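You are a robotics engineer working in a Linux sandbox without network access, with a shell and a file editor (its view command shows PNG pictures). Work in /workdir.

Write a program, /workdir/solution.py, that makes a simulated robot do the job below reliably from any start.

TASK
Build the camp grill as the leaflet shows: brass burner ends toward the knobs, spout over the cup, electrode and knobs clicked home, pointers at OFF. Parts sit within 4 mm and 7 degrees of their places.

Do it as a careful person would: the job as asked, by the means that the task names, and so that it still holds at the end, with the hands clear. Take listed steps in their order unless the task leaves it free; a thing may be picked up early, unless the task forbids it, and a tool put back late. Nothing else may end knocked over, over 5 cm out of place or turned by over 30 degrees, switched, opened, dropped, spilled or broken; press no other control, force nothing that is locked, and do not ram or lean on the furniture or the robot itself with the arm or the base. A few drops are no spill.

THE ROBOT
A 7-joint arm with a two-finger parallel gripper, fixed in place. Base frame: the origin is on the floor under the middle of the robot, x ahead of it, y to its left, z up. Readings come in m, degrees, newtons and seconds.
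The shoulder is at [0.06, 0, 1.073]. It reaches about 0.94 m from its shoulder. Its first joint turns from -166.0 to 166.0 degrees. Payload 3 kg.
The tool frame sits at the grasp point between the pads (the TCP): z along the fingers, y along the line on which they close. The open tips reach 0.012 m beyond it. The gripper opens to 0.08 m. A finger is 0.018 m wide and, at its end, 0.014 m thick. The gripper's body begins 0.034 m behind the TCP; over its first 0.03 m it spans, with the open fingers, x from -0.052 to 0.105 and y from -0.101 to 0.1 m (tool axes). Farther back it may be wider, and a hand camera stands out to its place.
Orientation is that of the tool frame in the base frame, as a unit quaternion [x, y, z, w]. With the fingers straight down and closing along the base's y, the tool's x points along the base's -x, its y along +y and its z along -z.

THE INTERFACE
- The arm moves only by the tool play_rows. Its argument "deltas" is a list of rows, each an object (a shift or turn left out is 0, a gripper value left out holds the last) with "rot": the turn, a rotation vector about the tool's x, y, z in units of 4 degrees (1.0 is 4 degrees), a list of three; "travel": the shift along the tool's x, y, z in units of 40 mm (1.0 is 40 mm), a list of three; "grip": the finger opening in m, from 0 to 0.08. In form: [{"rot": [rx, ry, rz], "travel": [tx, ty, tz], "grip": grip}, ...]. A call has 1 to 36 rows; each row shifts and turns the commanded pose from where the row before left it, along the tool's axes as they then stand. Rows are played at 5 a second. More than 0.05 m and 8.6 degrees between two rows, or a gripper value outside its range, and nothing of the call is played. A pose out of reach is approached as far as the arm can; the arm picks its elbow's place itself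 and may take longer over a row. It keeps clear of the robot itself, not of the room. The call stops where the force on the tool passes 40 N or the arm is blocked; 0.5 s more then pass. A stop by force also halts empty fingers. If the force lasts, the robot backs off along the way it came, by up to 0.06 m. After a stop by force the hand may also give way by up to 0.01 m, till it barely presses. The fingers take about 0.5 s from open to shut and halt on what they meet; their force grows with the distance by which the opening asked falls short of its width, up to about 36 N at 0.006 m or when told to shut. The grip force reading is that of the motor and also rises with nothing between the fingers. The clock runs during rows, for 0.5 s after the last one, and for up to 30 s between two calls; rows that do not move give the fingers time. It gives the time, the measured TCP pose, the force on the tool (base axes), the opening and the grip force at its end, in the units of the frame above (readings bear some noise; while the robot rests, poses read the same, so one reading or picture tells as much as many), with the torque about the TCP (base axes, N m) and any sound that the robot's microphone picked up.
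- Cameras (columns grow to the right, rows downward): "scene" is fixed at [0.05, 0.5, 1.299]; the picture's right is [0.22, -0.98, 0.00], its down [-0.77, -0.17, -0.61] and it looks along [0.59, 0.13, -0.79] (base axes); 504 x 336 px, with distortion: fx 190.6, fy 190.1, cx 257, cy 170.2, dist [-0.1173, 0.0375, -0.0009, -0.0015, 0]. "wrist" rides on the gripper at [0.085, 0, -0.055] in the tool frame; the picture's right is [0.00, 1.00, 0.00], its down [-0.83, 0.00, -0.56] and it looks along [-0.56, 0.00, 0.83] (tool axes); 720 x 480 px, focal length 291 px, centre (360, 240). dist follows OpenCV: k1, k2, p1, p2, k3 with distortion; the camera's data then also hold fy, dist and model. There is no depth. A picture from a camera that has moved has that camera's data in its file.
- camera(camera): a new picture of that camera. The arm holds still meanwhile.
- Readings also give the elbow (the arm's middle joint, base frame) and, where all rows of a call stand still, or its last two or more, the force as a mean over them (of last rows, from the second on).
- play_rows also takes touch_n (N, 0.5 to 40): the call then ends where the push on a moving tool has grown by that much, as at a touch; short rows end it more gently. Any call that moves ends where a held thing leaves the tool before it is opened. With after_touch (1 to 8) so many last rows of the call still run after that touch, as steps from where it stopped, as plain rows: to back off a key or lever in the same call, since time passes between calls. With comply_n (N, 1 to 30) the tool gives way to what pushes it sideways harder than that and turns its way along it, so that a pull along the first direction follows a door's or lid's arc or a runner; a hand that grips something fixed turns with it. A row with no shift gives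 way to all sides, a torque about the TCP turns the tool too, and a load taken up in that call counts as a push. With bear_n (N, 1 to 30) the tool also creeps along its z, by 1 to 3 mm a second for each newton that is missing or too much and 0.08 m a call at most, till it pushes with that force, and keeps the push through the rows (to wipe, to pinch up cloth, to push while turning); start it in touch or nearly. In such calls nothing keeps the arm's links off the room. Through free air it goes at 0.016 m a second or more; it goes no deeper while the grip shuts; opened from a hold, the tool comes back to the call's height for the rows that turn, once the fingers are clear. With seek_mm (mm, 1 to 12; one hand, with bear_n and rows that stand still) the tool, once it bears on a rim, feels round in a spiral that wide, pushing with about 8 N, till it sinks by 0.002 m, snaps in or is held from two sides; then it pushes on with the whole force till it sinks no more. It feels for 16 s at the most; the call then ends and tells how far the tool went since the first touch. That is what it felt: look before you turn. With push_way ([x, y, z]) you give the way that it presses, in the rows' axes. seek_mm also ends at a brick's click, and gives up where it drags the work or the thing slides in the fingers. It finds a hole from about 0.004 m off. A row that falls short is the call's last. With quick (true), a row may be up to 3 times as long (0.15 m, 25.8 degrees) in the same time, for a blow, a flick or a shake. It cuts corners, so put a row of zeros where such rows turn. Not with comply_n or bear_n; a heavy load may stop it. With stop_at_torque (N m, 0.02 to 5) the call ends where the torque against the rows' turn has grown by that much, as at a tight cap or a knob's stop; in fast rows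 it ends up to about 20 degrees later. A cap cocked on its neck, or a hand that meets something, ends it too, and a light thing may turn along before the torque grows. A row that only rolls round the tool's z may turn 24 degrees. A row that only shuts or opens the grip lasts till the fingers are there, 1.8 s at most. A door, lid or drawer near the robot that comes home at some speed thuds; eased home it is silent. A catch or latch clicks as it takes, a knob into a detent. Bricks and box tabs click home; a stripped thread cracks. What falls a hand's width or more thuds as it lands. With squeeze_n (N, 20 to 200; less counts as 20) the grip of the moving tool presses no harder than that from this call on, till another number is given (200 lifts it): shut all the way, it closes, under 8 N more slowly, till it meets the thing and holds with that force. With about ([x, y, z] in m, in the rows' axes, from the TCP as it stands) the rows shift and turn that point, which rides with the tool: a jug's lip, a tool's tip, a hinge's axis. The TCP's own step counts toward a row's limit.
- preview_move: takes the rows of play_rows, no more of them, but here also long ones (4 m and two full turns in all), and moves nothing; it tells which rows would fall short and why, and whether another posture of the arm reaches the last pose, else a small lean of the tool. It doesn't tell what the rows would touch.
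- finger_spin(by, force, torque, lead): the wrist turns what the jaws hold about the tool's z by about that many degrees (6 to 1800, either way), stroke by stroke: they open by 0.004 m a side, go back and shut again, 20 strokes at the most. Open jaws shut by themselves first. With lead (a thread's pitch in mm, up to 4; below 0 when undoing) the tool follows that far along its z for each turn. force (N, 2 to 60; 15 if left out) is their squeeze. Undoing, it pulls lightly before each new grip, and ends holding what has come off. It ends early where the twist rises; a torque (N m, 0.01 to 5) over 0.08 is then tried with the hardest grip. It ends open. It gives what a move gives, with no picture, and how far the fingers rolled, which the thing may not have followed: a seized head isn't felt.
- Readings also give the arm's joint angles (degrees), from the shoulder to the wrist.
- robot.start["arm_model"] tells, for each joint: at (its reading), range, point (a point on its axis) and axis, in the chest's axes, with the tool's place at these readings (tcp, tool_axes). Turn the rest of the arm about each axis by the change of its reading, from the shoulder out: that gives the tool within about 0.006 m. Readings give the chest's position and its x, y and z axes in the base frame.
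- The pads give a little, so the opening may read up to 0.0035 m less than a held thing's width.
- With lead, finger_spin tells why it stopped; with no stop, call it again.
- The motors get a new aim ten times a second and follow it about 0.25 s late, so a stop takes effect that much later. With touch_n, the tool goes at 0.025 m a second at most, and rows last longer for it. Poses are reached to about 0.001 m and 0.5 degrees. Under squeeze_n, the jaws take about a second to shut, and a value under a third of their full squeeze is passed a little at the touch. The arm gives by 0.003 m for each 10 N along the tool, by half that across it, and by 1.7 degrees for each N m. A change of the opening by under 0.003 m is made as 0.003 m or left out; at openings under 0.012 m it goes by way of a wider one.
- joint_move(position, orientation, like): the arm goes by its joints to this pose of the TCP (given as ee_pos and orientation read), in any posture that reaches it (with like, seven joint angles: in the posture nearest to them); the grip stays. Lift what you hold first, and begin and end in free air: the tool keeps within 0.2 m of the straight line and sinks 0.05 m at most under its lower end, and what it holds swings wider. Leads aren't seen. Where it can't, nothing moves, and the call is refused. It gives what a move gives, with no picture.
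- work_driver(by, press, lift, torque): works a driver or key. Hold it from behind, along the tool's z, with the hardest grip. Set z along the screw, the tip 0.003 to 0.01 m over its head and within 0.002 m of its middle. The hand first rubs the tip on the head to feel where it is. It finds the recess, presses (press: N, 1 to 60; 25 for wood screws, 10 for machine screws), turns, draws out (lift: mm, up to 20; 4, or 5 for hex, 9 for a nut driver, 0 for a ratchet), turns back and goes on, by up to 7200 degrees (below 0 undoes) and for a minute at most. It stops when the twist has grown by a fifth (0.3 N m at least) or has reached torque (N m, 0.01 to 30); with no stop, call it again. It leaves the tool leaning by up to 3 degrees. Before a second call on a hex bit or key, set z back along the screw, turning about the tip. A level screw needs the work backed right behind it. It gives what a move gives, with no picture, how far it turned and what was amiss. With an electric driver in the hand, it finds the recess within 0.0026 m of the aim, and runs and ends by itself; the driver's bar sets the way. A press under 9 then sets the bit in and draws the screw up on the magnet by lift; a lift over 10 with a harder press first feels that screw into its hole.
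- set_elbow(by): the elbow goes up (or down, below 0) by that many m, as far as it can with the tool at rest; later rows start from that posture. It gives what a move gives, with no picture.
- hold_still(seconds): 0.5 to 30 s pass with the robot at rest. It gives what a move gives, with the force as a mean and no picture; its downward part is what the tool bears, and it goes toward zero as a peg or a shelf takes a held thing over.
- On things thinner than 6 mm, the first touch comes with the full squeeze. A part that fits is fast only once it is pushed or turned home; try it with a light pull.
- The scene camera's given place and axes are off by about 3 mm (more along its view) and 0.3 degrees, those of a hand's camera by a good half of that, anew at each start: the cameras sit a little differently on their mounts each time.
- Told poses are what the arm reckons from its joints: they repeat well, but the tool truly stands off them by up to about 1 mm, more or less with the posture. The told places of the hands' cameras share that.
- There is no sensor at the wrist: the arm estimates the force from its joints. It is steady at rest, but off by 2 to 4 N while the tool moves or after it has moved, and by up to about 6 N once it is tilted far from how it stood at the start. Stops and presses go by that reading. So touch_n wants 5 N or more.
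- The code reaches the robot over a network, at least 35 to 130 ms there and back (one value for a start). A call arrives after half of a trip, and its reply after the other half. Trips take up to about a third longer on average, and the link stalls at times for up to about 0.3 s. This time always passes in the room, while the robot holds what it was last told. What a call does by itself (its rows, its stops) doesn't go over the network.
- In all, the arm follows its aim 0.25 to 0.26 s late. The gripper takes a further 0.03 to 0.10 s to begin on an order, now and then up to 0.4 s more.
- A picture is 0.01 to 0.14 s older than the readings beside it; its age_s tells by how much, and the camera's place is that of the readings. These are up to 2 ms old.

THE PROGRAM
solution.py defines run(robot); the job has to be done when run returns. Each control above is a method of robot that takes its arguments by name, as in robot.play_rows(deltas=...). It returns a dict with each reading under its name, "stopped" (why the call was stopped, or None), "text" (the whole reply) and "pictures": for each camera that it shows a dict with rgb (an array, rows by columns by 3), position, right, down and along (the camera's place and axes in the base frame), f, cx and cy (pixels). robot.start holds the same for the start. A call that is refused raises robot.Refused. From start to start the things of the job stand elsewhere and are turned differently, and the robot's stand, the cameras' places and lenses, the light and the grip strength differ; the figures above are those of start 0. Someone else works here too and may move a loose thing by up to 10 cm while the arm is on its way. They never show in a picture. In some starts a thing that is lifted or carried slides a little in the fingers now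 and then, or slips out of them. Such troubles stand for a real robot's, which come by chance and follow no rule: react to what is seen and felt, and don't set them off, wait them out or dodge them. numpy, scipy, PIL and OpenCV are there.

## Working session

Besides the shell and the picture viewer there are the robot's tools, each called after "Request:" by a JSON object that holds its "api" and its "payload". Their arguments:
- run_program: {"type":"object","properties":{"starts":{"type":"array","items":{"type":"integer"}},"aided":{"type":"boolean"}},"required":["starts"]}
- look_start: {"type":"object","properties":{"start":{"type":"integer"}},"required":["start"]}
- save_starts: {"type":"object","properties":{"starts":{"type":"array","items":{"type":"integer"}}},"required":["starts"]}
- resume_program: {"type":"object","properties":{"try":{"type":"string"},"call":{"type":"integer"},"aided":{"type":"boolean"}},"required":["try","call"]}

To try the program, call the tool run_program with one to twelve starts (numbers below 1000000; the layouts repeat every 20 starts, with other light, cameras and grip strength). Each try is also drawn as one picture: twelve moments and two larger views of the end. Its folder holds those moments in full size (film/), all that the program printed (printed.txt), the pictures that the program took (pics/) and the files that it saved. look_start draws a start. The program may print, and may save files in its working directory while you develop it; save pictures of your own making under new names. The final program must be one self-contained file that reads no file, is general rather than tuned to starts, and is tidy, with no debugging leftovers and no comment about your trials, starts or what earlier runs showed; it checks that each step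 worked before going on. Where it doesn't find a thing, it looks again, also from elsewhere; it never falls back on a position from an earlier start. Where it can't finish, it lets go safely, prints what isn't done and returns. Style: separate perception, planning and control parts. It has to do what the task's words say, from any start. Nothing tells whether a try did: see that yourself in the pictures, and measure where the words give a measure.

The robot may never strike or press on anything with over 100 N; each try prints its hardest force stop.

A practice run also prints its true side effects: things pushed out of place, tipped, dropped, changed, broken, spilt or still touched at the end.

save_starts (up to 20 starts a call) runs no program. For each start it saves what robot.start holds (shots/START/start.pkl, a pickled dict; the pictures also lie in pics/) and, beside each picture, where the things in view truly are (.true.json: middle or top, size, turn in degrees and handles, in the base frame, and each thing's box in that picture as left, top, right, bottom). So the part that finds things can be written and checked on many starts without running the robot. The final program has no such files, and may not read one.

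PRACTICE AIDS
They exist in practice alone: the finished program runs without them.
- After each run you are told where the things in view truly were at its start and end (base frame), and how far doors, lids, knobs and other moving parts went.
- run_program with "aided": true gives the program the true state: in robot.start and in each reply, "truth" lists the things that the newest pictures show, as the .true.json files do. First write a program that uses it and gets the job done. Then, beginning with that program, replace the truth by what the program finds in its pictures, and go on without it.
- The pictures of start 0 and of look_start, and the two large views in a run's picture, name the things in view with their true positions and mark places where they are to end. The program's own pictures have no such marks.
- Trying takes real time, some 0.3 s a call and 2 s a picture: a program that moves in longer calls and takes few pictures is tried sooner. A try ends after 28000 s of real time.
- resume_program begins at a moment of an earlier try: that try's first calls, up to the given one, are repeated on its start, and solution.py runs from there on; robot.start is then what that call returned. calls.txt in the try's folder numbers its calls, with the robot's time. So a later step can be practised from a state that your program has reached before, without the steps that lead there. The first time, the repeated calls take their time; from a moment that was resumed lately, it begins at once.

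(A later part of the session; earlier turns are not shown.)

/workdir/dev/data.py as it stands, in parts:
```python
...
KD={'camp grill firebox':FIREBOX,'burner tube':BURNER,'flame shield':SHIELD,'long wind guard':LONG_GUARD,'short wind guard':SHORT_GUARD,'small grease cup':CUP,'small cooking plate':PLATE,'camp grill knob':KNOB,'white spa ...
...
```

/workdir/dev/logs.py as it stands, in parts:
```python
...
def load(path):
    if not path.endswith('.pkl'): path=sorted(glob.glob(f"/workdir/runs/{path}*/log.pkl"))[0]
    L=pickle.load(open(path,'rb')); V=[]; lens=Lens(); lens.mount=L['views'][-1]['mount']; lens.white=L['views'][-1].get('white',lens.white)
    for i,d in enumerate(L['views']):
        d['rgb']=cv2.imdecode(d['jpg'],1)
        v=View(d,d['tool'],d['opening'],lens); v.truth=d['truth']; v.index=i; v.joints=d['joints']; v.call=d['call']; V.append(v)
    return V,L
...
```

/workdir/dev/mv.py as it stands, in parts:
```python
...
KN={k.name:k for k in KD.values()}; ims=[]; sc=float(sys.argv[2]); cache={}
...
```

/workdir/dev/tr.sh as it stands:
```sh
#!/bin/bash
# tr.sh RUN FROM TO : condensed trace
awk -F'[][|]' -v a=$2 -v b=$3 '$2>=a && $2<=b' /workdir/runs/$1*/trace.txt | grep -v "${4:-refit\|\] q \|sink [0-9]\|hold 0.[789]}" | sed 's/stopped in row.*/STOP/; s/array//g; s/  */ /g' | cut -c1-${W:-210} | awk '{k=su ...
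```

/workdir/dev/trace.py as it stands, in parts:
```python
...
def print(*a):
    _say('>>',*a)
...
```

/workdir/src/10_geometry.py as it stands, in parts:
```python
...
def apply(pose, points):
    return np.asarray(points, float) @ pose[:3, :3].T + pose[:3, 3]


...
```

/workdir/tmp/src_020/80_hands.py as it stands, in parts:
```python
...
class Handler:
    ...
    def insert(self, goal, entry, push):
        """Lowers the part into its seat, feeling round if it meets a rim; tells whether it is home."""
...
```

Request:
{"api": "run_program", "payload": {"starts": [200,201,202,203,204,205,206,207,208,209,210,211], "aided": true}}

```text
start 200: the program ran to its end; ended at 1020 s after 665 calls; force stops 0; side effects: none; picture: runs/040_start200/film.png
truly, at the start (base frame, m): camp grill firebox middle [0.476, 0.411, 0.781], turned -140.0 degrees; burner tube middle [0.621, 0.097, 0.752], turned -45.0 degrees; flame shield middle [0.7, 0.177, 0.753], turned -45.0 degrees; burner tube middle [0.657, 0.134, 0.752], turned -45.0 degrees; flame shield middle [0.75, 0.226, 0.753], turned -45.0 degrees; long wind guard middle [0.359, 0.747, 0.778], turned -45.0 degrees; short wind guard middle [0.801, 0.305, 0.778], turned -45.0 degrees; short wind guard middle [0.803, 0.251, 0.778], turned -45.0 degrees; small grease cup middle [0.224, 0.49, 0.762], turned -45.0 degrees; small cooking plate middle [0.266, 0.655, 0.759], turned -45.0 degrees; camp grill knob middle [0.092, 0.622, 0.758], turned -45.0 degrees; camp grill knob middle [0.137, 0.577, 0.758], turned -45.0 degrees; white spark electrode middle [0.161, 0.538, 0.75], turned 22.0 degrees
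truly, at the end (base frame, m): camp grill firebox middle [0.461, 0.359, 0.781], turned -139.0 degrees; long wind guard middle [0.558, 0.289, 0.834], turned -139.0 degrees; short wind guard middle [0.396, 0.279, 0.834], turned -49.0 degrees; short wind guard middle [0.59, 0.447, 0.834], turned -49.0 degrees; small grease cup middle [0.416, 0.453, 0.787], turned -140.0 degrees; small cooking plate middle [0.488, 0.369, 0.829], turned -139.0 degrees; camp grill knob middle [0.398, 0.221, 0.816], turned -139.0 degrees; camp grill knob middle [0.339, 0.289, 0.816], turned -139.0 degrees; burner tray middle [0.713, 0.19, 0.751], turned -45.0 degrees; camp grill leaflet middle [0.672, 0.665, 0.873], turned -39.0 degrees; camp grill plate tray middle [0.258, 0.647, 0.751], turned -45.0 degrees
knob down | electrode down | electrode down | grill is built

start 201: the program ran to its end; ended at 871 s after 581 calls; force stops 0; side effects: none; picture: runs/040_start201/film.png
truly, at the start (base frame, m): camp grill firebox middle [0.445, 0.368, 0.781], turned -47.0 degrees; burner tube middle [0.585, 0.062, 0.752], turned -45.0 degrees; flame shield middle [0.665, 0.141, 0.753], turned -45.0 degrees; burner tube middle [0.622, 0.098, 0.752], turned -45.0 degrees; flame shield middle [0.714, 0.191, 0.753], turned -45.0 degrees; long wind guard middle [0.323, 0.712, 0.778], turned -45.0 degrees; short wind guard middle [0.765, 0.27, 0.778], turned -45.0 degrees; short wind guard middle [0.767, 0.216, 0.778], turned -45.0 degrees; small grease cup middle [0.189, 0.455, 0.762], turned -45.0 degrees; small cooking plate middle [0.231, 0.619, 0.759], turned -45.0 degrees; camp grill knob middle [0.057, 0.587, 0.758], turned -45.0 degrees; camp grill knob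 middle [0.105, 0.56, 0.758], turned -39.0 degrees; white spark electrode middle [0.147, 0.521, 0.75], turned -145.0 degrees; camp grill plate tray middle [0.223, 0.612, 0.751], turned -45.0 degrees
truly, at the end (base frame, m): camp grill firebox middle [0.445, 0.368, 0.781], turned -47.0 degrees; long wind guard middle [0.511, 0.467, 0.834], turned -47.0 degrees; short wind guard middle [0.526, 0.307, 0.834], turned 43.0 degrees; short wind guard middle [0.351, 0.493, 0.834], turned 44.0 degrees; small grease cup middle [0.353, 0.32, 0.787], turned -47.0 degrees; small cooking plate middle [0.434, 0.395, 0.829], turned -47.0 degrees; camp grill knob middle [0.585, 0.311, 0.816], turned -47.0 degrees; camp grill knob middle [0.52, 0.249, 0.816], turned -47.0 degrees; camp grill leaflet middle [0.76, 0.533, 0.873], turned -37.0 degrees; burner tray middle [0.678, 0.155, 0.751], turned -45.0 degrees; camp grill plate tray middle [0.223, 0.611, 0.751], turned -45.0 degrees
electrode down | grill is built

start 202: the program ran to its end; ended at 1292 s after 766 calls; force stops 0; side effects: none; picture: runs/040_start202/film.png
truly, at the start (base frame, m): camp grill firebox middle [0.364, 0.297, 0.781], turned -43.0 degrees; burner tube middle [0.515, -0.008, 0.752], turned -45.0 degrees; flame shield middle [0.594, 0.071, 0.753], turned -45.0 degrees; burner tube middle [0.551, 0.028, 0.752], turned -45.0 degrees; flame shield middle [0.643, 0.12, 0.753], turned -45.0 degrees; long wind guard middle [0.248, 0.644, 0.778], turned -44.0 degrees; short wind guard middle [0.694, 0.199, 0.778], turned -45.0 degrees; short wind guard middle [0.697, 0.145, 0.778], turned -45.0 degrees; small grease cup middle [0.118, 0.385, 0.762], turned -44.0 degrees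; small cooking plate middle [0.063, 0.624, 0.761], turned -46.0 degrees; camp grill knob middle [-0.016, 0.515, 0.758], turned -44.0 degrees; camp grill knob middle [0.029, 0.471, 0.758], turned -44.0 degrees; camp grill plate tray middle [0.149, 0.543, 0.751], turned -44.0 degrees; camp grill leaflet middle [0.627, 0.523, 0.873], turned -50.0 degrees
truly, at the end (base frame, m): camp grill firebox middle [0.364, 0.297, 0.781], turned -43.0 degrees; burner tube middle [0.326, 0.296, 0.777], turned -43.0 degrees; long wind guard middle [0.423, 0.4, 0.834], turned -43.0 degrees; short wind guard middle [0.45, 0.241, 0.834], turned -133.0 degrees; short wind guard middle [0.263, 0.416, 0.834], turned 47.0 degrees; small grease cup middle [0.276, 0.243, 0.787], turned -43.0 degrees; small cooking plate middle [0.352, 0.323, 0.829], turned -43.0 degrees; camp grill knob middle [0.508, 0.249, 0.816], turned -43.0 degrees; camp grill knob middle [0.446, 0.183, 0.816], turned -43.0 degrees; camp grill leaflet middle [0.627, 0.523, 0.873], turned -50.0 degrees; burner tray middle [0.609, 0.085, 0.751], turned -45.0 degrees; camp grill plate tray middle [0.148, 0.545, 0.751], turned -45.0 degrees
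grease cup down | electrode down | electrode down | a part slipped from fingers | a part slipped from fingers | grill is built

start 203: the program ran to its end; ended at 823 s after 538 calls; force stops 0; side effects: none; picture: runs/040_start203/film.png
truly, at the start (base frame, m): camp grill firebox middle [0.456, 0.449, 0.781], turned 139.0 degrees; burner tube middle [0.586, 0.133, 0.752], turned -45.0 degrees; flame shield middle [0.665, 0.212, 0.753], turned -45.0 degrees; burner tube middle [0.622, 0.169, 0.752], turned -45.0 degrees; flame shield middle [0.714, 0.261, 0.753], turned -45.0 degrees; long wind guard middle [0.323, 0.783, 0.778], turned -45.0 degrees; short wind guard middle [0.765, 0.341, 0.778], turned -45.0 degrees; short wind guard middle [0.767, 0.286, 0.778], turned -45.0 degrees; small grease cup middle [0.189, 0.525, 0.762], turned -45.0 degrees; small cooking plate middle [0.231, 0.69, 0.759], turned -45.0 degrees; camp grill knob middle [0.057, 0.658, 0.758], turned -45.0 degrees; camp grill knob middle [0.102, 0.612, 0.758], turned -45.0 degrees; burner tray middle [0.679, 0.226, 0.751], turned -45.0 degrees
truly, at the end (base frame, m): camp grill firebox middle [0.456, 0.449, 0.781], turned 139.0 degrees; long wind guard middle [0.4, 0.344, 0.834], turned -42.0 degrees; short wind guard middle [0.559, 0.333, 0.834], turned 48.0 degrees; short wind guard middle [0.368, 0.502, 0.834], turned 49.0 degrees; small grease cup middle [0.543, 0.506, 0.787], turned -42.0 degrees; small cooking plate middle [0.47, 0.425, 0.829], turned 139.0 degrees; camp grill knob middle [0.37, 0.561, 0.816], turned 138.0 degrees; camp grill knob middle [0.311, 0.494, 0.816], turned 138.0 degrees; camp grill leaflet middle [0.744, 0.607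, 0.873], turned -37.0 degrees; burner tray middle [0.678, 0.225, 0.751], turned -45.0 degrees; camp grill plate tray middle [0.223, 0.682, 0.751], turned -45.0 degrees
grill is built

start 204: the program ran to its end; ended at 937 s after 623 calls; force stops 0; side effects: none; picture: runs/040_start204/film.png
truly, at the start (base frame, m): camp grill firebox middle [0.402, 0.337, 0.781], turned -45.0 degrees; burner tube middle [0.55, 0.027, 0.752], turned -45.0 degrees; flame shield middle [0.629, 0.106, 0.753], turned -45.0 degrees; burner tube middle [0.586, 0.063, 0.752], turned -45.0 degrees; flame shield middle [0.679, 0.156, 0.753], turned -45.0 degrees; long wind guard middle [0.288, 0.677, 0.778], turned -45.0 degrees; short wind guard middle [0.73, 0.235, 0.778], turned -45.0 degrees; short wind guard middle [0.732, 0.18, 0.778], turned -45.0 degrees; small grease cup middle [0.211, 0.456, 0.762], turned 20.0 degrees; small cooking plate middle [0.145, 0.65, 0.76], turned 133.0 degrees; camp grill knob middle [0.037, 0.551, 0.758], turned -28.0 degrees; camp grill knob middle [0.066, 0.506, 0.758], turned -45.0 degrees; white spark electrode middle [0.097, 0.481, 0.75], turned -56.0 degrees; burner tray middle [0.643, 0.12, 0.751], turned -45.0 degrees
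truly, at the end (base frame, m): camp grill firebox middle [0.402, 0.337, 0.781], turned -45.0 degrees; long wind guard middle [0.464, 0.438, 0.834], turned -45.0 degrees; short wind guard middle [0.487, 0.279, 0.834], turned 45.0 degrees; short wind guard middle [0.304, 0.458, 0.834], turned 45.0 degrees; small grease cup middle [0.312, 0.285, 0.787], turned -45.0 degrees; small cooking plate middle [0.389, 0.363, 0.829], turned -45.0 degrees; camp grill knob middle [0.545, 0.285, 0.816], turned -45.0 degrees; camp grill knob middle [0.481, 0.221, 0.816], turned -44.0 degrees; camp grill leaflet middle [0.623, 0.587, 0.873], turned -35.0 degrees; burner tray middle [0.643, 0.12, 0.751], turned -45.0 degrees; camp grill plate tray middle [0.187, 0.576, 0.751], turned -45.0 degrees
electrode down | electrode down | grill is built

start 205: the program ran to its end; ended at 972 s after 630 calls; force stops 0; side effects: none; picture: runs/040_start205/film.png
truly, at the start (base frame, m): camp grill firebox middle [0.421, 0.35, 0.781], turned -45.0 degrees; burner tube middle [0.55, 0.027, 0.752], turned -45.0 degrees; flame shield middle [0.629, 0.106, 0.753], turned -45.0 degrees; burner tube middle [0.586, 0.063, 0.752], turned -45.0 degrees; flame shield middle [0.679, 0.155, 0.753], turned -45.0 degrees; long wind guard middle [0.288, 0.677, 0.778], turned -45.0 degrees; short wind guard middle [0.73, 0.235, 0.778], turned -45.0 degrees; short wind guard middle [0.732, 0.18, 0.778], turned -45.0 degrees; small grease cup middle [0.154, 0.419, 0.762], turned -45.0 degrees; small cooking plate middle [0.195, 0.584, 0.759], turned -45.0 degrees; camp grill knob middle [0.021, 0.552, 0.758], turned -45.0 degrees; camp grill knob middle [0.067, 0.506,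 0.758], turned -45.0 degrees; burner tray middle [0.643, 0.12, 0.751], turned -45.0 degrees; camp grill leaflet middle [0.642, 0.58, 0.873], turned -59.0 degrees
truly, at the end (base frame, m): camp grill firebox middle [0.364, 0.332, 0.781], turned -54.0 degrees; flame shield middle [0.327, 0.337, 0.801], turned -54.0 degrees; long wind guard middle [0.442, 0.422, 0.834], turned -54.0 degrees; short wind guard middle [0.438, 0.261, 0.834], turned 36.0 degrees; short wind guard middle [0.287, 0.468, 0.834], turned 36.0 degrees; small grease cup middle [0.268, 0.296, 0.787], turned 126.0 degrees; small cooking plate middle [0.356, 0.36, 0.829], turned -54.0 degrees; camp grill knob middle [0.496, 0.257, 0.816], turned -54.0 degrees; camp grill knob middle [0.423, 0.204, 0.816], turned -54.0 degrees; camp grill plate tray middle [0.188, 0.577, 0.751], turned -45.0 degrees; camp grill leaflet middle [0.642, 0.58, 0.873], turned -59.0 degrees; burner tray middle [0.643, 0.12, 0.751], turned -45.0 degrees
electrode down | electrode down | grill is built

start 206: the program ran to its end; ended at 913 s after 610 calls; force stops 0; side effects: none; picture: runs/040_start206/film.png
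truly, at the start (base frame, m): camp grill firebox middle [0.506, 0.351, 0.781], turned 134.0 degrees; burner tube middle [0.621, 0.027, 0.752], turned -45.0 degrees; flame shield middle [0.7, 0.106, 0.753], turned -45.0 degrees; burner tube middle [0.657, 0.063, 0.752], turned -45.0 degrees; flame shield middle [0.75, 0.155, 0.753], turned -45.0 degrees; long wind guard middle [0.359, 0.677, 0.778], turned -45.0 degrees; short wind guard middle [0.8, 0.235, 0.778], turned -45.0 degrees; short wind guard middle [0.803, 0.18, 0.778], turned -45.0 degrees; small grease cup middle [0.224, 0.419, 0.762], turned -45.0 degrees; small cooking plate middle [0.266, 0.584, 0.759], turned -45.0 degrees; camp grill knob middle [0.092, 0.552, 0.758], turned -45.0 degrees; camp grill knob middle [0.137, 0.506, 0.758], turned -45.0 degrees; white spark electrode middle [0.176, 0.467, 0.768], turned -45.0 degrees; camp grill plate tray middle [0.258, 0.576, 0.751], turned -45.0 degrees
truly, at the end (base frame, m): camp grill firebox middle [0.506, 0.352, 0.781], turned 134.0 degrees; long wind guard middle [0.44, 0.253, 0.834], turned -47.0 degrees; short wind guard middle [0.6, 0.227, 0.834], turned 44.0 degrees; short wind guard middle [0.423, 0.412, 0.834], turned 44.0 degrees; small grease cup middle [0.597, 0.401, 0.787], turned -46.0 degrees; small cooking plate middle [0.517, 0.325, 0.829], turned 134.0 degrees; camp grill knob middle [0.365, 0.408, 0.816], turned 133.0 degrees; camp grill knob middle [0.43, 0.47, 0.816], turned 133.0 degrees; camp grill leaflet middle [0.681, 0.591, 0.873], turned -38.0 degrees; burner tray middle [0.713, 0.119, 0.751], turned -45.0 degrees; camp grill plate tray middle [0.258, 0.576, 0.751], turned -45.0 degrees
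burner amiss | grill is built

start 207: the program ran to its end; ended at 879 s after 579 calls; force stops 0; side effects: none; picture: runs/040_start207/film.png
truly, at the start (base frame, m): camp grill firebox middle [0.556, 0.34, 0.781], turned -46.0 degrees; burner tube middle [0.692, 0.027, 0.752], turned -45.0 degrees; flame shield middle [0.771, 0.106, 0.753], turned -45.0 degrees; burner tube middle [0.728, 0.063, 0.752], turned -45.0 degrees; flame shield middle [0.82, 0.155, 0.753], turned -45.0 degrees; long wind guard middle [0.429, 0.677, 0.778], turned -45.0 degrees; short wind guard middle [0.871, 0.235, 0.778], turned -45.0 degrees; short wind guard middle [0.873, 0.18, 0.778], turned -45.0 degrees; small grease cup middle [0.295, 0.419, 0.762], turned -45.0 degrees; small cooking plate middle [0.337, 0.584, 0.759], turned -45.0 degrees; camp grill knob middle [0.168, 0.559, 0.758], turned 82.0 degrees; camp grill knob middle [0.211, 0.518, 0.758], turned 48.0 degrees; white spark electrode middle [0.246, 0.489, 0.75], turned -122.0 degrees; camp grill plate tray middle [0.329, 0.576, 0.751], turned -45.0 degrees
truly, at the end (base frame, m): camp grill firebox middle [0.556, 0.34, 0.781], turned -46.0 degrees; flame shield middle [0.518, 0.341, 0.801], turned -46.0 degrees; long wind guard middle [0.622, 0.439, 0.834], turned -46.0 degrees; short wind guard middle [0.639, 0.28, 0.834], turned 44.0 degrees; short wind guard middle [0.462, 0.464, 0.834], turned 44.0 degrees; small grease cup middle [0.465, 0.291, 0.787], turned -47.0 degrees; small cooking plate middle [0.544, 0.366, 0.829], turned -47.0 degrees; camp grill knob middle [0.697, 0.284, 0.816], turned -47.0 degrees; camp grill knob middle [0.631, 0.221, 0.816], turned -46.0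 degrees; camp grill leaflet middle [0.789, 0.564, 0.873], turned -38.0 degrees; burner tray middle [0.785, 0.12, 0.751], turned -45.0 degrees; camp grill plate tray middle [0.329, 0.576, 0.751], turned -45.0 degrees
electrode down | grill is built

start 208: the program ran to its end; ended at 866 s after 578 calls; force stops 0; side effects: none; picture: runs/040_start208/film.png
truly, at the start (base frame, m): camp grill firebox middle [0.401, 0.265, 0.781], turned -140.0 degrees; burner tube middle [0.55, -0.044, 0.752], turned -45.0 degrees; flame shield middle [0.629, 0.035, 0.753], turned -45.0 degrees; burner tube middle [0.586, -0.008, 0.752], turned -45.0 degrees; flame shield middle [0.679, 0.085, 0.753], turned -45.0 degrees; long wind guard middle [0.288, 0.606, 0.778], turned -45.0 degrees; short wind guard middle [0.73, 0.164, 0.778], turned -45.0 degrees; short wind guard middle [0.732, 0.11, 0.778], turned -45.0 degrees; small grease cup middle [0.153, 0.349, 0.762], turned -45.0 degrees; small cooking plate middle [0.195, 0.513, 0.759], turned -45.0 degrees; camp grill knob middle [0.021, 0.481, 0.758], turned -45.0 degrees; camp grill knob middle [0.082, 0.438, 0.758], turned 137.0 degrees; camp grill leaflet middle [0.619, 0.518, 0.873], turned -54.0 degrees; camp grill plate tray middle [0.187, 0.506, 0.751], turned -45.0 degrees
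truly, at the end (base frame, m): camp grill firebox middle [0.401, 0.265, 0.781], turned -140.0 degrees; long wind guard middle [0.496, 0.194, 0.834], turned -140.0 degrees; short wind guard middle [0.53, 0.352, 0.834], turned -50.0 degrees; short wind guard middle [0.335, 0.187, 0.834], turned -50.0 degrees; small grease cup middle [0.357, 0.36, 0.787], turned -140.0 degrees; small cooking plate middle [0.428, 0.275, 0.829], turned -140.0 degrees; camp grill knob middle [0.337, 0.128, 0.816], turned -140.0 degrees; camp grill knob middle [0.279, 0.197, 0.816], turned -140.0 degrees; camp grill leaflet middle [0.619, 0.518, 0.873], turned -54.0 degrees; camp grill plate tray middle [0.188, 0.506, 0.751], turned -45.0 degrees; burner tray middle [0.644, 0.05, 0.751], turned -45.0 degrees
fingers met something beside grease cup | grill is built

start 209: the program ran to its end; ended at 1061 s after 677 calls; force stops 0; side effects: none; picture: runs/040_start209/film.png
truly, at the start (base frame, m): camp grill firebox middle [0.391, 0.31, 0.781], turned 47.0 degrees; burner tube middle [0.55, 0.027, 0.752], turned -45.0 degrees; flame shield middle [0.629, 0.106, 0.753], turned -45.0 degrees; burner tube middle [0.586, 0.063, 0.752], turned -45.0 degrees; flame shield middle [0.679, 0.156, 0.753], turned -45.0 degrees; long wind guard middle [0.288, 0.677, 0.778], turned -44.0 degrees; short wind guard middle [0.73, 0.235, 0.778], turned -45.0 degrees; short wind guard middle [0.732, 0.18, 0.778], turned -45.0 degrees; small grease cup middle [0.159, 0.417, 0.762], turned -44.0 degrees; small cooking plate middle [0.145, 0.632, 0.76], turned 146.0 degrees; camp grill knob middle [0.024, 0.546, 0.758], turned -44.0 degrees; camp grill knob middle [0.07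, 0.502, 0.758], turned -44.0 degrees; white spark electrode middle [0.095, 0.463, 0.75], turned 15.0 degrees; camp grill plate tray middle [0.19, 0.574, 0.751], turned -44.0 degrees
truly, at the end (base frame, m): camp grill firebox middle [0.391, 0.309, 0.781], turned 47.0 degrees; long wind guard middle [0.288, 0.369, 0.834], turned 47.0 degrees; short wind guard middle [0.447, 0.395, 0.834], turned -43.0 degrees; short wind guard middle [0.272, 0.209, 0.834], turned -43.0 degrees; small grease cup middle [0.445, 0.221, 0.787], turned -134.0 degrees; small cooking plate middle [0.365, 0.296, 0.829], turned 47.0 degrees; camp grill knob middle [0.439, 0.453, 0.816], turned 47.0 degrees; camp grill knob middle [0.505, 0.391, 0.816], turned 47.0 degrees; camp grill leaflet middle [0.647, 0.57, 0.873], turned -48.0 degrees; burner tray middle [0.643, 0.12, 0.751], turned -45.0 degrees; camp grill plate tray middle [0.19, 0.575, 0.751], turned -44.0 degrees
knob down | electrode down | electrode down | grill is built

start 210: the program ran to its end; ended at 1017 s after 656 calls; force stops 0; side effects: none; picture: runs/040_start210/film.png
truly, at the start (base frame, m): camp grill firebox middle [0.475, 0.339, 0.781], turned -48.0 degrees; burner tube middle [0.621, 0.027, 0.752], turned -45.0 degrees; flame shield middle [0.7, 0.106, 0.753], turned -45.0 degrees; burner tube middle [0.657, 0.063, 0.752], turned -45.0 degrees; flame shield middle [0.75, 0.156, 0.753], turned -45.0 degrees; long wind guard middle [0.359, 0.677, 0.778], turned -45.0 degrees; short wind guard middle [0.8, 0.235, 0.778], turned -45.0 degrees; short wind guard middle [0.803, 0.18, 0.778], turned -45.0 degrees; small grease cup middle [0.224, 0.419, 0.762], turned -45.0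 degrees; small cooking plate middle [0.266, 0.584, 0.759], turned -45.0 degrees; camp grill knob middle [0.087, 0.568, 0.758], turned 81.0 degrees; camp grill knob middle [0.137, 0.506, 0.758], turned -45.0 degrees; white spark electrode middle [0.155, 0.466, 0.75], turned -157.0 degrees; burner tray middle [0.714, 0.12, 0.751], turned -45.0 degrees
truly, at the end (base frame, m): camp grill firebox middle [0.475, 0.339, 0.781], turned -48.0 degrees; long wind guard middle [0.543, 0.436, 0.834], turned -48.0 degrees; short wind guard middle [0.555, 0.276, 0.834], turned 42.0 degrees; short wind guard middle [0.385, 0.466, 0.834], turned 42.0 degrees; small grease cup middle [0.382, 0.292, 0.787], turned -48.0 degrees; small cooking plate middle [0.464, 0.365, 0.829], turned -48.0 degrees; camp grill knob middle [0.547, 0.218, 0.816], turned -48.0 degrees; camp grill knob middle [0.614, 0.278, 0.816], turned -48.0 degrees; camp grill leaflet middle [0.688, 0.578, 0.873], turned -51.0 degrees; burner tray middle [0.714, 0.12, 0.751], turned -45.0 degrees; camp grill plate tray middle [0.258, 0.577, 0.751], turned -45.0 degrees
knob down | electrode down | electrode down | grill is built

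start 211: the program ran to its end; ended at 975 s after 625 calls; force stops 0; side effects: none; picture: runs/040_start211/film.png
truly, at the start (base frame, m): camp grill firebox middle [0.405, 0.276, 0.781], turned -45.0 degrees; burner tube middle [0.55, -0.044, 0.752], turned -45.0 degrees; flame shield middle [0.629, 0.035, 0.753], turned -45.0 degrees; burner tube middle [0.586, -0.008, 0.752], turned -45.0 degrees; flame shield middle [0.679, 0.085, 0.753], turned -45.0 degrees; long wind guard middle [0.288, 0.606, 0.778], turned -45.0 degrees; short wind guard middle [0.73, 0.164, 0.778], turned -45.0 degrees; short wind guard middle [0.732, 0.109, 0.778], turned -45.0 degrees; small grease cup middle [0.154, 0.349, 0.762], turned -45.0 degrees; small cooking plate middle [0.195, 0.513, 0.759], turned -45.0 degrees; camp grill knob middle [0.021, 0.481, 0.758], turned -45.0 degrees; camp grill knob middle [0.067, 0.436, 0.758], turned -45.0 degrees; white spark electrode middle [0.106, 0.419, 0.75], turned -34.0 degrees; camp grill leaflet middle [0.682, 0.436, 0.873], turned -52.0 degrees
truly, at the end (base frame, m): camp grill firebox middle [0.405, 0.276, 0.781], turned -45.0 degrees; long wind guard middle [0.468, 0.377, 0.834], turned -45.0 degrees; short wind guard middle [0.489, 0.217, 0.834], turned -135.0 degrees; short wind guard middle [0.308, 0.398, 0.834], turned 45.0 degrees; small grease cup middle [0.315, 0.225, 0.787], turned -45.0 degrees; small cooking plate middle [0.392, 0.302, 0.829], turned -45.0 degrees; camp grill knob middle [0.546, 0.222, 0.816], turned -45.0 degrees; camp grill knob middle [0.482, 0.159, 0.816], turned -45.0 degrees; camp grill leaflet middle [0.682, 0.436, 0.873], turned -52.0 degrees; camp grill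 plate tray middle [0.188, 0.505, 0.751], turned -45.0 degrees; burner tray middle [0.643, 0.049, 0.751], turned -44.0 degrees
knob down | electrode down | grill is built
```

```bash
cd /workdir; grep -h "moved\|RECOVER" runs/040_start20[0568]/trace.txt runs/040_start202/trace.txt | cut -c1-150; n=$(grep -m1 "RECOVER" runs/040_start206/trace.txt | sed 's/^\[\([0-9]*\).*/\1/'); W=150 dev/tr.sh 040_start206 $((n-25)) $((n+35)) "refit [^b]\|\] q " | head -24;  n=$(grep -m1 "RECOVER" runs/040_start208/trace.txt | sed 's/^\[\([0-9]*\).*/\1/'); W=150 dev/tr.sh 040_start208 $((n-25)) $((n+45)) "refit [^g]\|\] q " | head -24
```

```text
[156|v32] moved firebox True [491.6 362.8 739.2]
[115|v24] moved firebox True [362.3 363.7 739.9]
[148|v27] RECOVER the burner is not where it should be None [478.7 288.  844.2] None
[253|v45] RECOVER the fingers met something beside the grease cup None [154.3 348.5 792.2] stopped in row 3: the force on the tool changed by as much 
[354|v64] RECOVER a part slipped from the fingers None [595.3  81.5 849. ] stopped in row 6: the held thing left the tool; the commanded pose is now t
[400|v72] RECOVER a part slipped from the fingers None [606.7  75.  775.4] stopped in row 6: the held thing left the tool; the commanded pose is now t
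[124|v23] sink 6 err [ 0.7 -0.1 6.4] [-0.1 -0.4 -0. ] F [-0.4 1.1 -0.2] None
[126|v23] sink 0 err [-0.3 -0.1 -0.6] [ 0.4 -0.3 -0. ] F [-0.6 0.4 0.7] None
[128|v23] closed o19.5 F [-0.4 -0.1 0.3]
[131|v24] hold 0.76 [ 0.1 -0.2 -0.1 -0.1 0.3 0. ] o19.5 F [-0.5 1.8 -1.7]
[135|v25] hold 0.75 [ 0. -0. 0. -0. 0.1 -0.1] o19.5 F [ 0.6 2. -2. ]
[137|v25] sink 21 err [-0.2 -0.5 20.2] [-0.2 0.2 -0.4] F [-0.6 1.8 -2. ] None
[139|v26] hold 0.76 [ 0. -0. -0. -0. 0. 0.] o19.5 F [-0.7 1.7 -1.9]
[143|v26] sink -5 err [ 0.5 -0. 0.5] [-0. 0.1 -0.1] F [-0.1 2.7 -0.4] STOP
[143|v26] lower True short 0.5 clicks 1
[148|v27] refit burner 0.59 [ 7.3 -1.6 0.6 0. 0. -0.1] z770.4
[148|v27] >> the burner is not where it should be
[148|v27] RECOVER the burner is not where it should be None [478.7 288. 844.2] None
[164|v30] refit burner tray 0.78 [-0.3 0. 0.2 0. 0. 0. ] z739.9
[164|v30] refit burner 0.78 [-0.1 -0.1 -0. 0. -0. -0.2] z769.3
[164|v30] refit burner 0.75 [-0.3 -0.1 0.5 0. -0. 0. ] z770.8
[172|v32] refit burner 0.76 [-0. 0.1 0.1 0. -0. 0.1] z771.0
[172|v32] plan burner ('1.8 o29.0 w20.0', ([ 0., 0., 16.]), 'h-46', 'p0', None, ('firebox', 1, 0))
[176|v33] refit burner 0.76 [-0.4 -0. 0. 0. 0. -0.1] z771.0
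[176|v33] plan burner ('1.8 o29.0 w20.0', ([ 0., 0., 16.]), 'h-47', 'p0', None, ('firebox', 1, 0))
[180|v34] refit burner 0.70 [ 0.1 0. 0.1 0. -0. -0.1] z771.2
[180|v34] plan burner ('1.7 o29.0 w20.0', ([ 0., 0., 16.]), 'h-47', 'p0', None, ('firebox', 1, 0))
[183|v34] sink 6 err [-0.3 -0.1 6.4] [-0. 0.3 0.1] F [-2.4 0. 1. ] None
[229|v41] sink 20 err [-0.3 0.4 19.8] [-0.2 0.1 -0.2] F [-1.7 -1.1 0. ] None
[231|v42] hold 0.78 [ 0. 0. -0.2 0.3 0. -0. ] o39.4 F [-1.8 -1.2 0. ]
[235|v42] sink -5 err [-0.2 0.4 -0.4] [-0.1 -0.1 -0.2] F [-0.2 -0.3 1.7] STOP
[235|v42] lower True short -0.4 clicks 1
[240|v43] >> flame shield in place
[240|v43] seat flame shield [-0.2 -0.6 -0.4]
[240|v43] plan grease cup ('0.7 o69.2 w55.2', ([ 0., 0., 31.]), 'h45', 'p0', None, ('firebox', 0, 0))
[245|v44] refit grease cup 0.93 [-0.2 0.2 -0.3 -0. -0. 0.1] z743.7
[245|v44] plan grease cup ('0.7 o69.2 w55.2', ([ 0., 0., 31.]), 'h45', 'p0', None, ('firebox', 0, 0))
[250|v45] refit grease cup 0.57 [ 0. -0.1 -0.2 0. -0. -0.1] z743.5
[250|v45] plan grease cup ('0.7 o69.2 w55.2', ([ 0., 0., 31.]), 'h45', 'p0', None, ('firebox', 0, 0))
[252|v45] sink 6 err [ 0.2 0.4 17.8] [-0. -0.2 -0.4] F [-1.7 0.2 1. ] STOP
[253|v45] sink 0 err [ 0.3 0.1 17.7] [-0. -0.2 -0.3] F [-2.1 -1.1 -0.6] STOP
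[253|v45] >> the fingers met something beside the grease cup
[253|v45] RECOVER the fingers met something beside the grease cup None [154.3 348.5 792.2] STOP
[272|v48] refit grease cup 0.29 [0. 0. 0. 0. 0. 0.] z743.5
[272|v48] stray grease cup [('0.90', ([181.8, 360.8, 762.1]), '-44 1'), ('0.70', ([159. , 339.4, 755.3]), '-48 74'), ('0.15', ([219.1, 231.7, 830.3]),
[286|v51] stray grease cup [('0.88', ([181.8, 360.7, 761.8]), '-44 0')] TRUE [([0.181, 0.361, 0.762], -44.0, 0)]
[286|v51] plan grease cup ('0.5 o69.2 w55.2', ([ 0., 0., 31.]), 'h46', 'p0', None, ('firebox', 0, 0))
[290|v52] refit grease cup 0.93 [-0. 0.4 0. 0. -0. -0.3] z743.9
[290|v52] plan grease cup ('0.5 o69.2 w55.2', ([ 0., 0., 31.]), 'h45', 'p0', None, ('firebox', 0, 0))
[294|v53] refit grease cup 0.86 [-0.1 -0.1 0.1 0. -0. 0.4] z744.0
[294|v53] plan grease cup ('0.5 o69.2 w55.2', ([ 0., 0., 31.]), 'h46', 'p0', None, ('firebox', 0, 0))
[297|v53] sink 6 err [-0.4 0.3 5.5] [ 0.1 -0.2 0.2] F [-0.7 -0.3 0.3] None
```

```bash
cd /workdir; W=150 dev/tr.sh 040_start206 108 126 "\] q " | head; cd dev; export OMP_NUM_THREADS=1; cat > ../tmp/err.py <<'E'
import sys; sys.path.insert(0,'/workdir/dev')
from bench import *
L=pickle.load(open(sorted(glob.glob(f'/workdir/runs/{sys.argv[1]}*/log.pkl'))[0],'rb')); kind=KN[sys.argv[2]]
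for i in range(int(sys.argv[3]),int(sys.argv[4])):
    d=L['views'][i]; w=L['views'][i+1]['world']; B=[apply(p,kind.shape.middle) for k,p,s in w if k==kind.name]
    if 'load' in d and d['load'][0]==kind.name: B=[apply(d['tool']@d['load'][1],kind.shape.middle)]
    T=[np.array(t['centre'])*1e3 for t in d['truth'] if KD.get(t['name']) is kind]
    print(i,'L'*('load' in d),[min((b-t for t in T),key=np.linalg.norm).round(1).tolist() for b in B if T])
E
python3 ../tmp/err.py 040_start206 burner 19 33; python3 mv.py 2 1.0 040_start206:23 040_start206:24 040_start206:26 040_start206:27
```

```text
[112|v21] refit firebox 0.82 [-0. -0.1 -0.1 -0. 0. 0. ] z740.1
[112|v21] refit burner 0.84 [ 0. -0.1 -0.2 -0. -0. -0. ] z769.4
[112|v21] >> burner in place
[112|v21] seat burner [ 0. -0.3 0.3]
[112|v21] plan burner ('2.7 o25.0 w20.0', ([ 0., 0., 16.]), 'h-45', 'p0', None, ('firebox', 1, 0))
[117|v22] refit burner 0.83 [ 0. -0.1 0.3 -0. -0. 0.2] z744.3
[117|v22] plan burner ('2.7 o25.0 w20.0', ([ 0., 0., 16.]), 'h-45', 'p0', None, ('firebox', 1, 0))
[121|v23] refit burner 0.78 [-0.1 -0.2 0. 0. -0. -0.1] z744.3
[121|v23] plan burner ('2.7 o25.0 w20.0', ([ 0., 0., 16.]), 'h-45', 'p0', None, ('firebox', 1, 0))
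[124|v23] sink 6 err [ 0.7 -0.1 6.4] [-0.1 -0.4 -0. ] F [-0.4 1.1 -0.2] None
19 L [[1.3, -0.1, 1.0]]
20 L [[0.8, -0.6, 0.7]]
21  [[-0.1, 0.0, -0.0], [1.3, -0.5, 0.4]]
22  [[-0.1, -0.1, 0.3], [1.3, -0.5, 0.4]]
23  [[1.3, -0.5, 0.4]]
24 L [[-0.8, 0.4, 1.1]]
25 L [[1.1, -0.5, 0.1]]
26 L [[0.7, -0.1, 0.6]]
27  [[1.3, -0.5, 0.4], [-3.5, 5.8, -0.6]]
28  [[1.3, -0.5, 0.4], [-3.5, 5.8, -0.6]]
29  [[1.3, -0.5, 0.4], [-3.5, 5.8, -0.6]]
30  [[1.3, -0.7, 0.3], [-3.4, 5.6, -0.2]]
31  [[1.3, -0.7, 0.3], [-3.4, 5.6, -0.2]]
32  [[1.3, -0.7, 0.4], [-3.4, 5.5, -0.0]]
```

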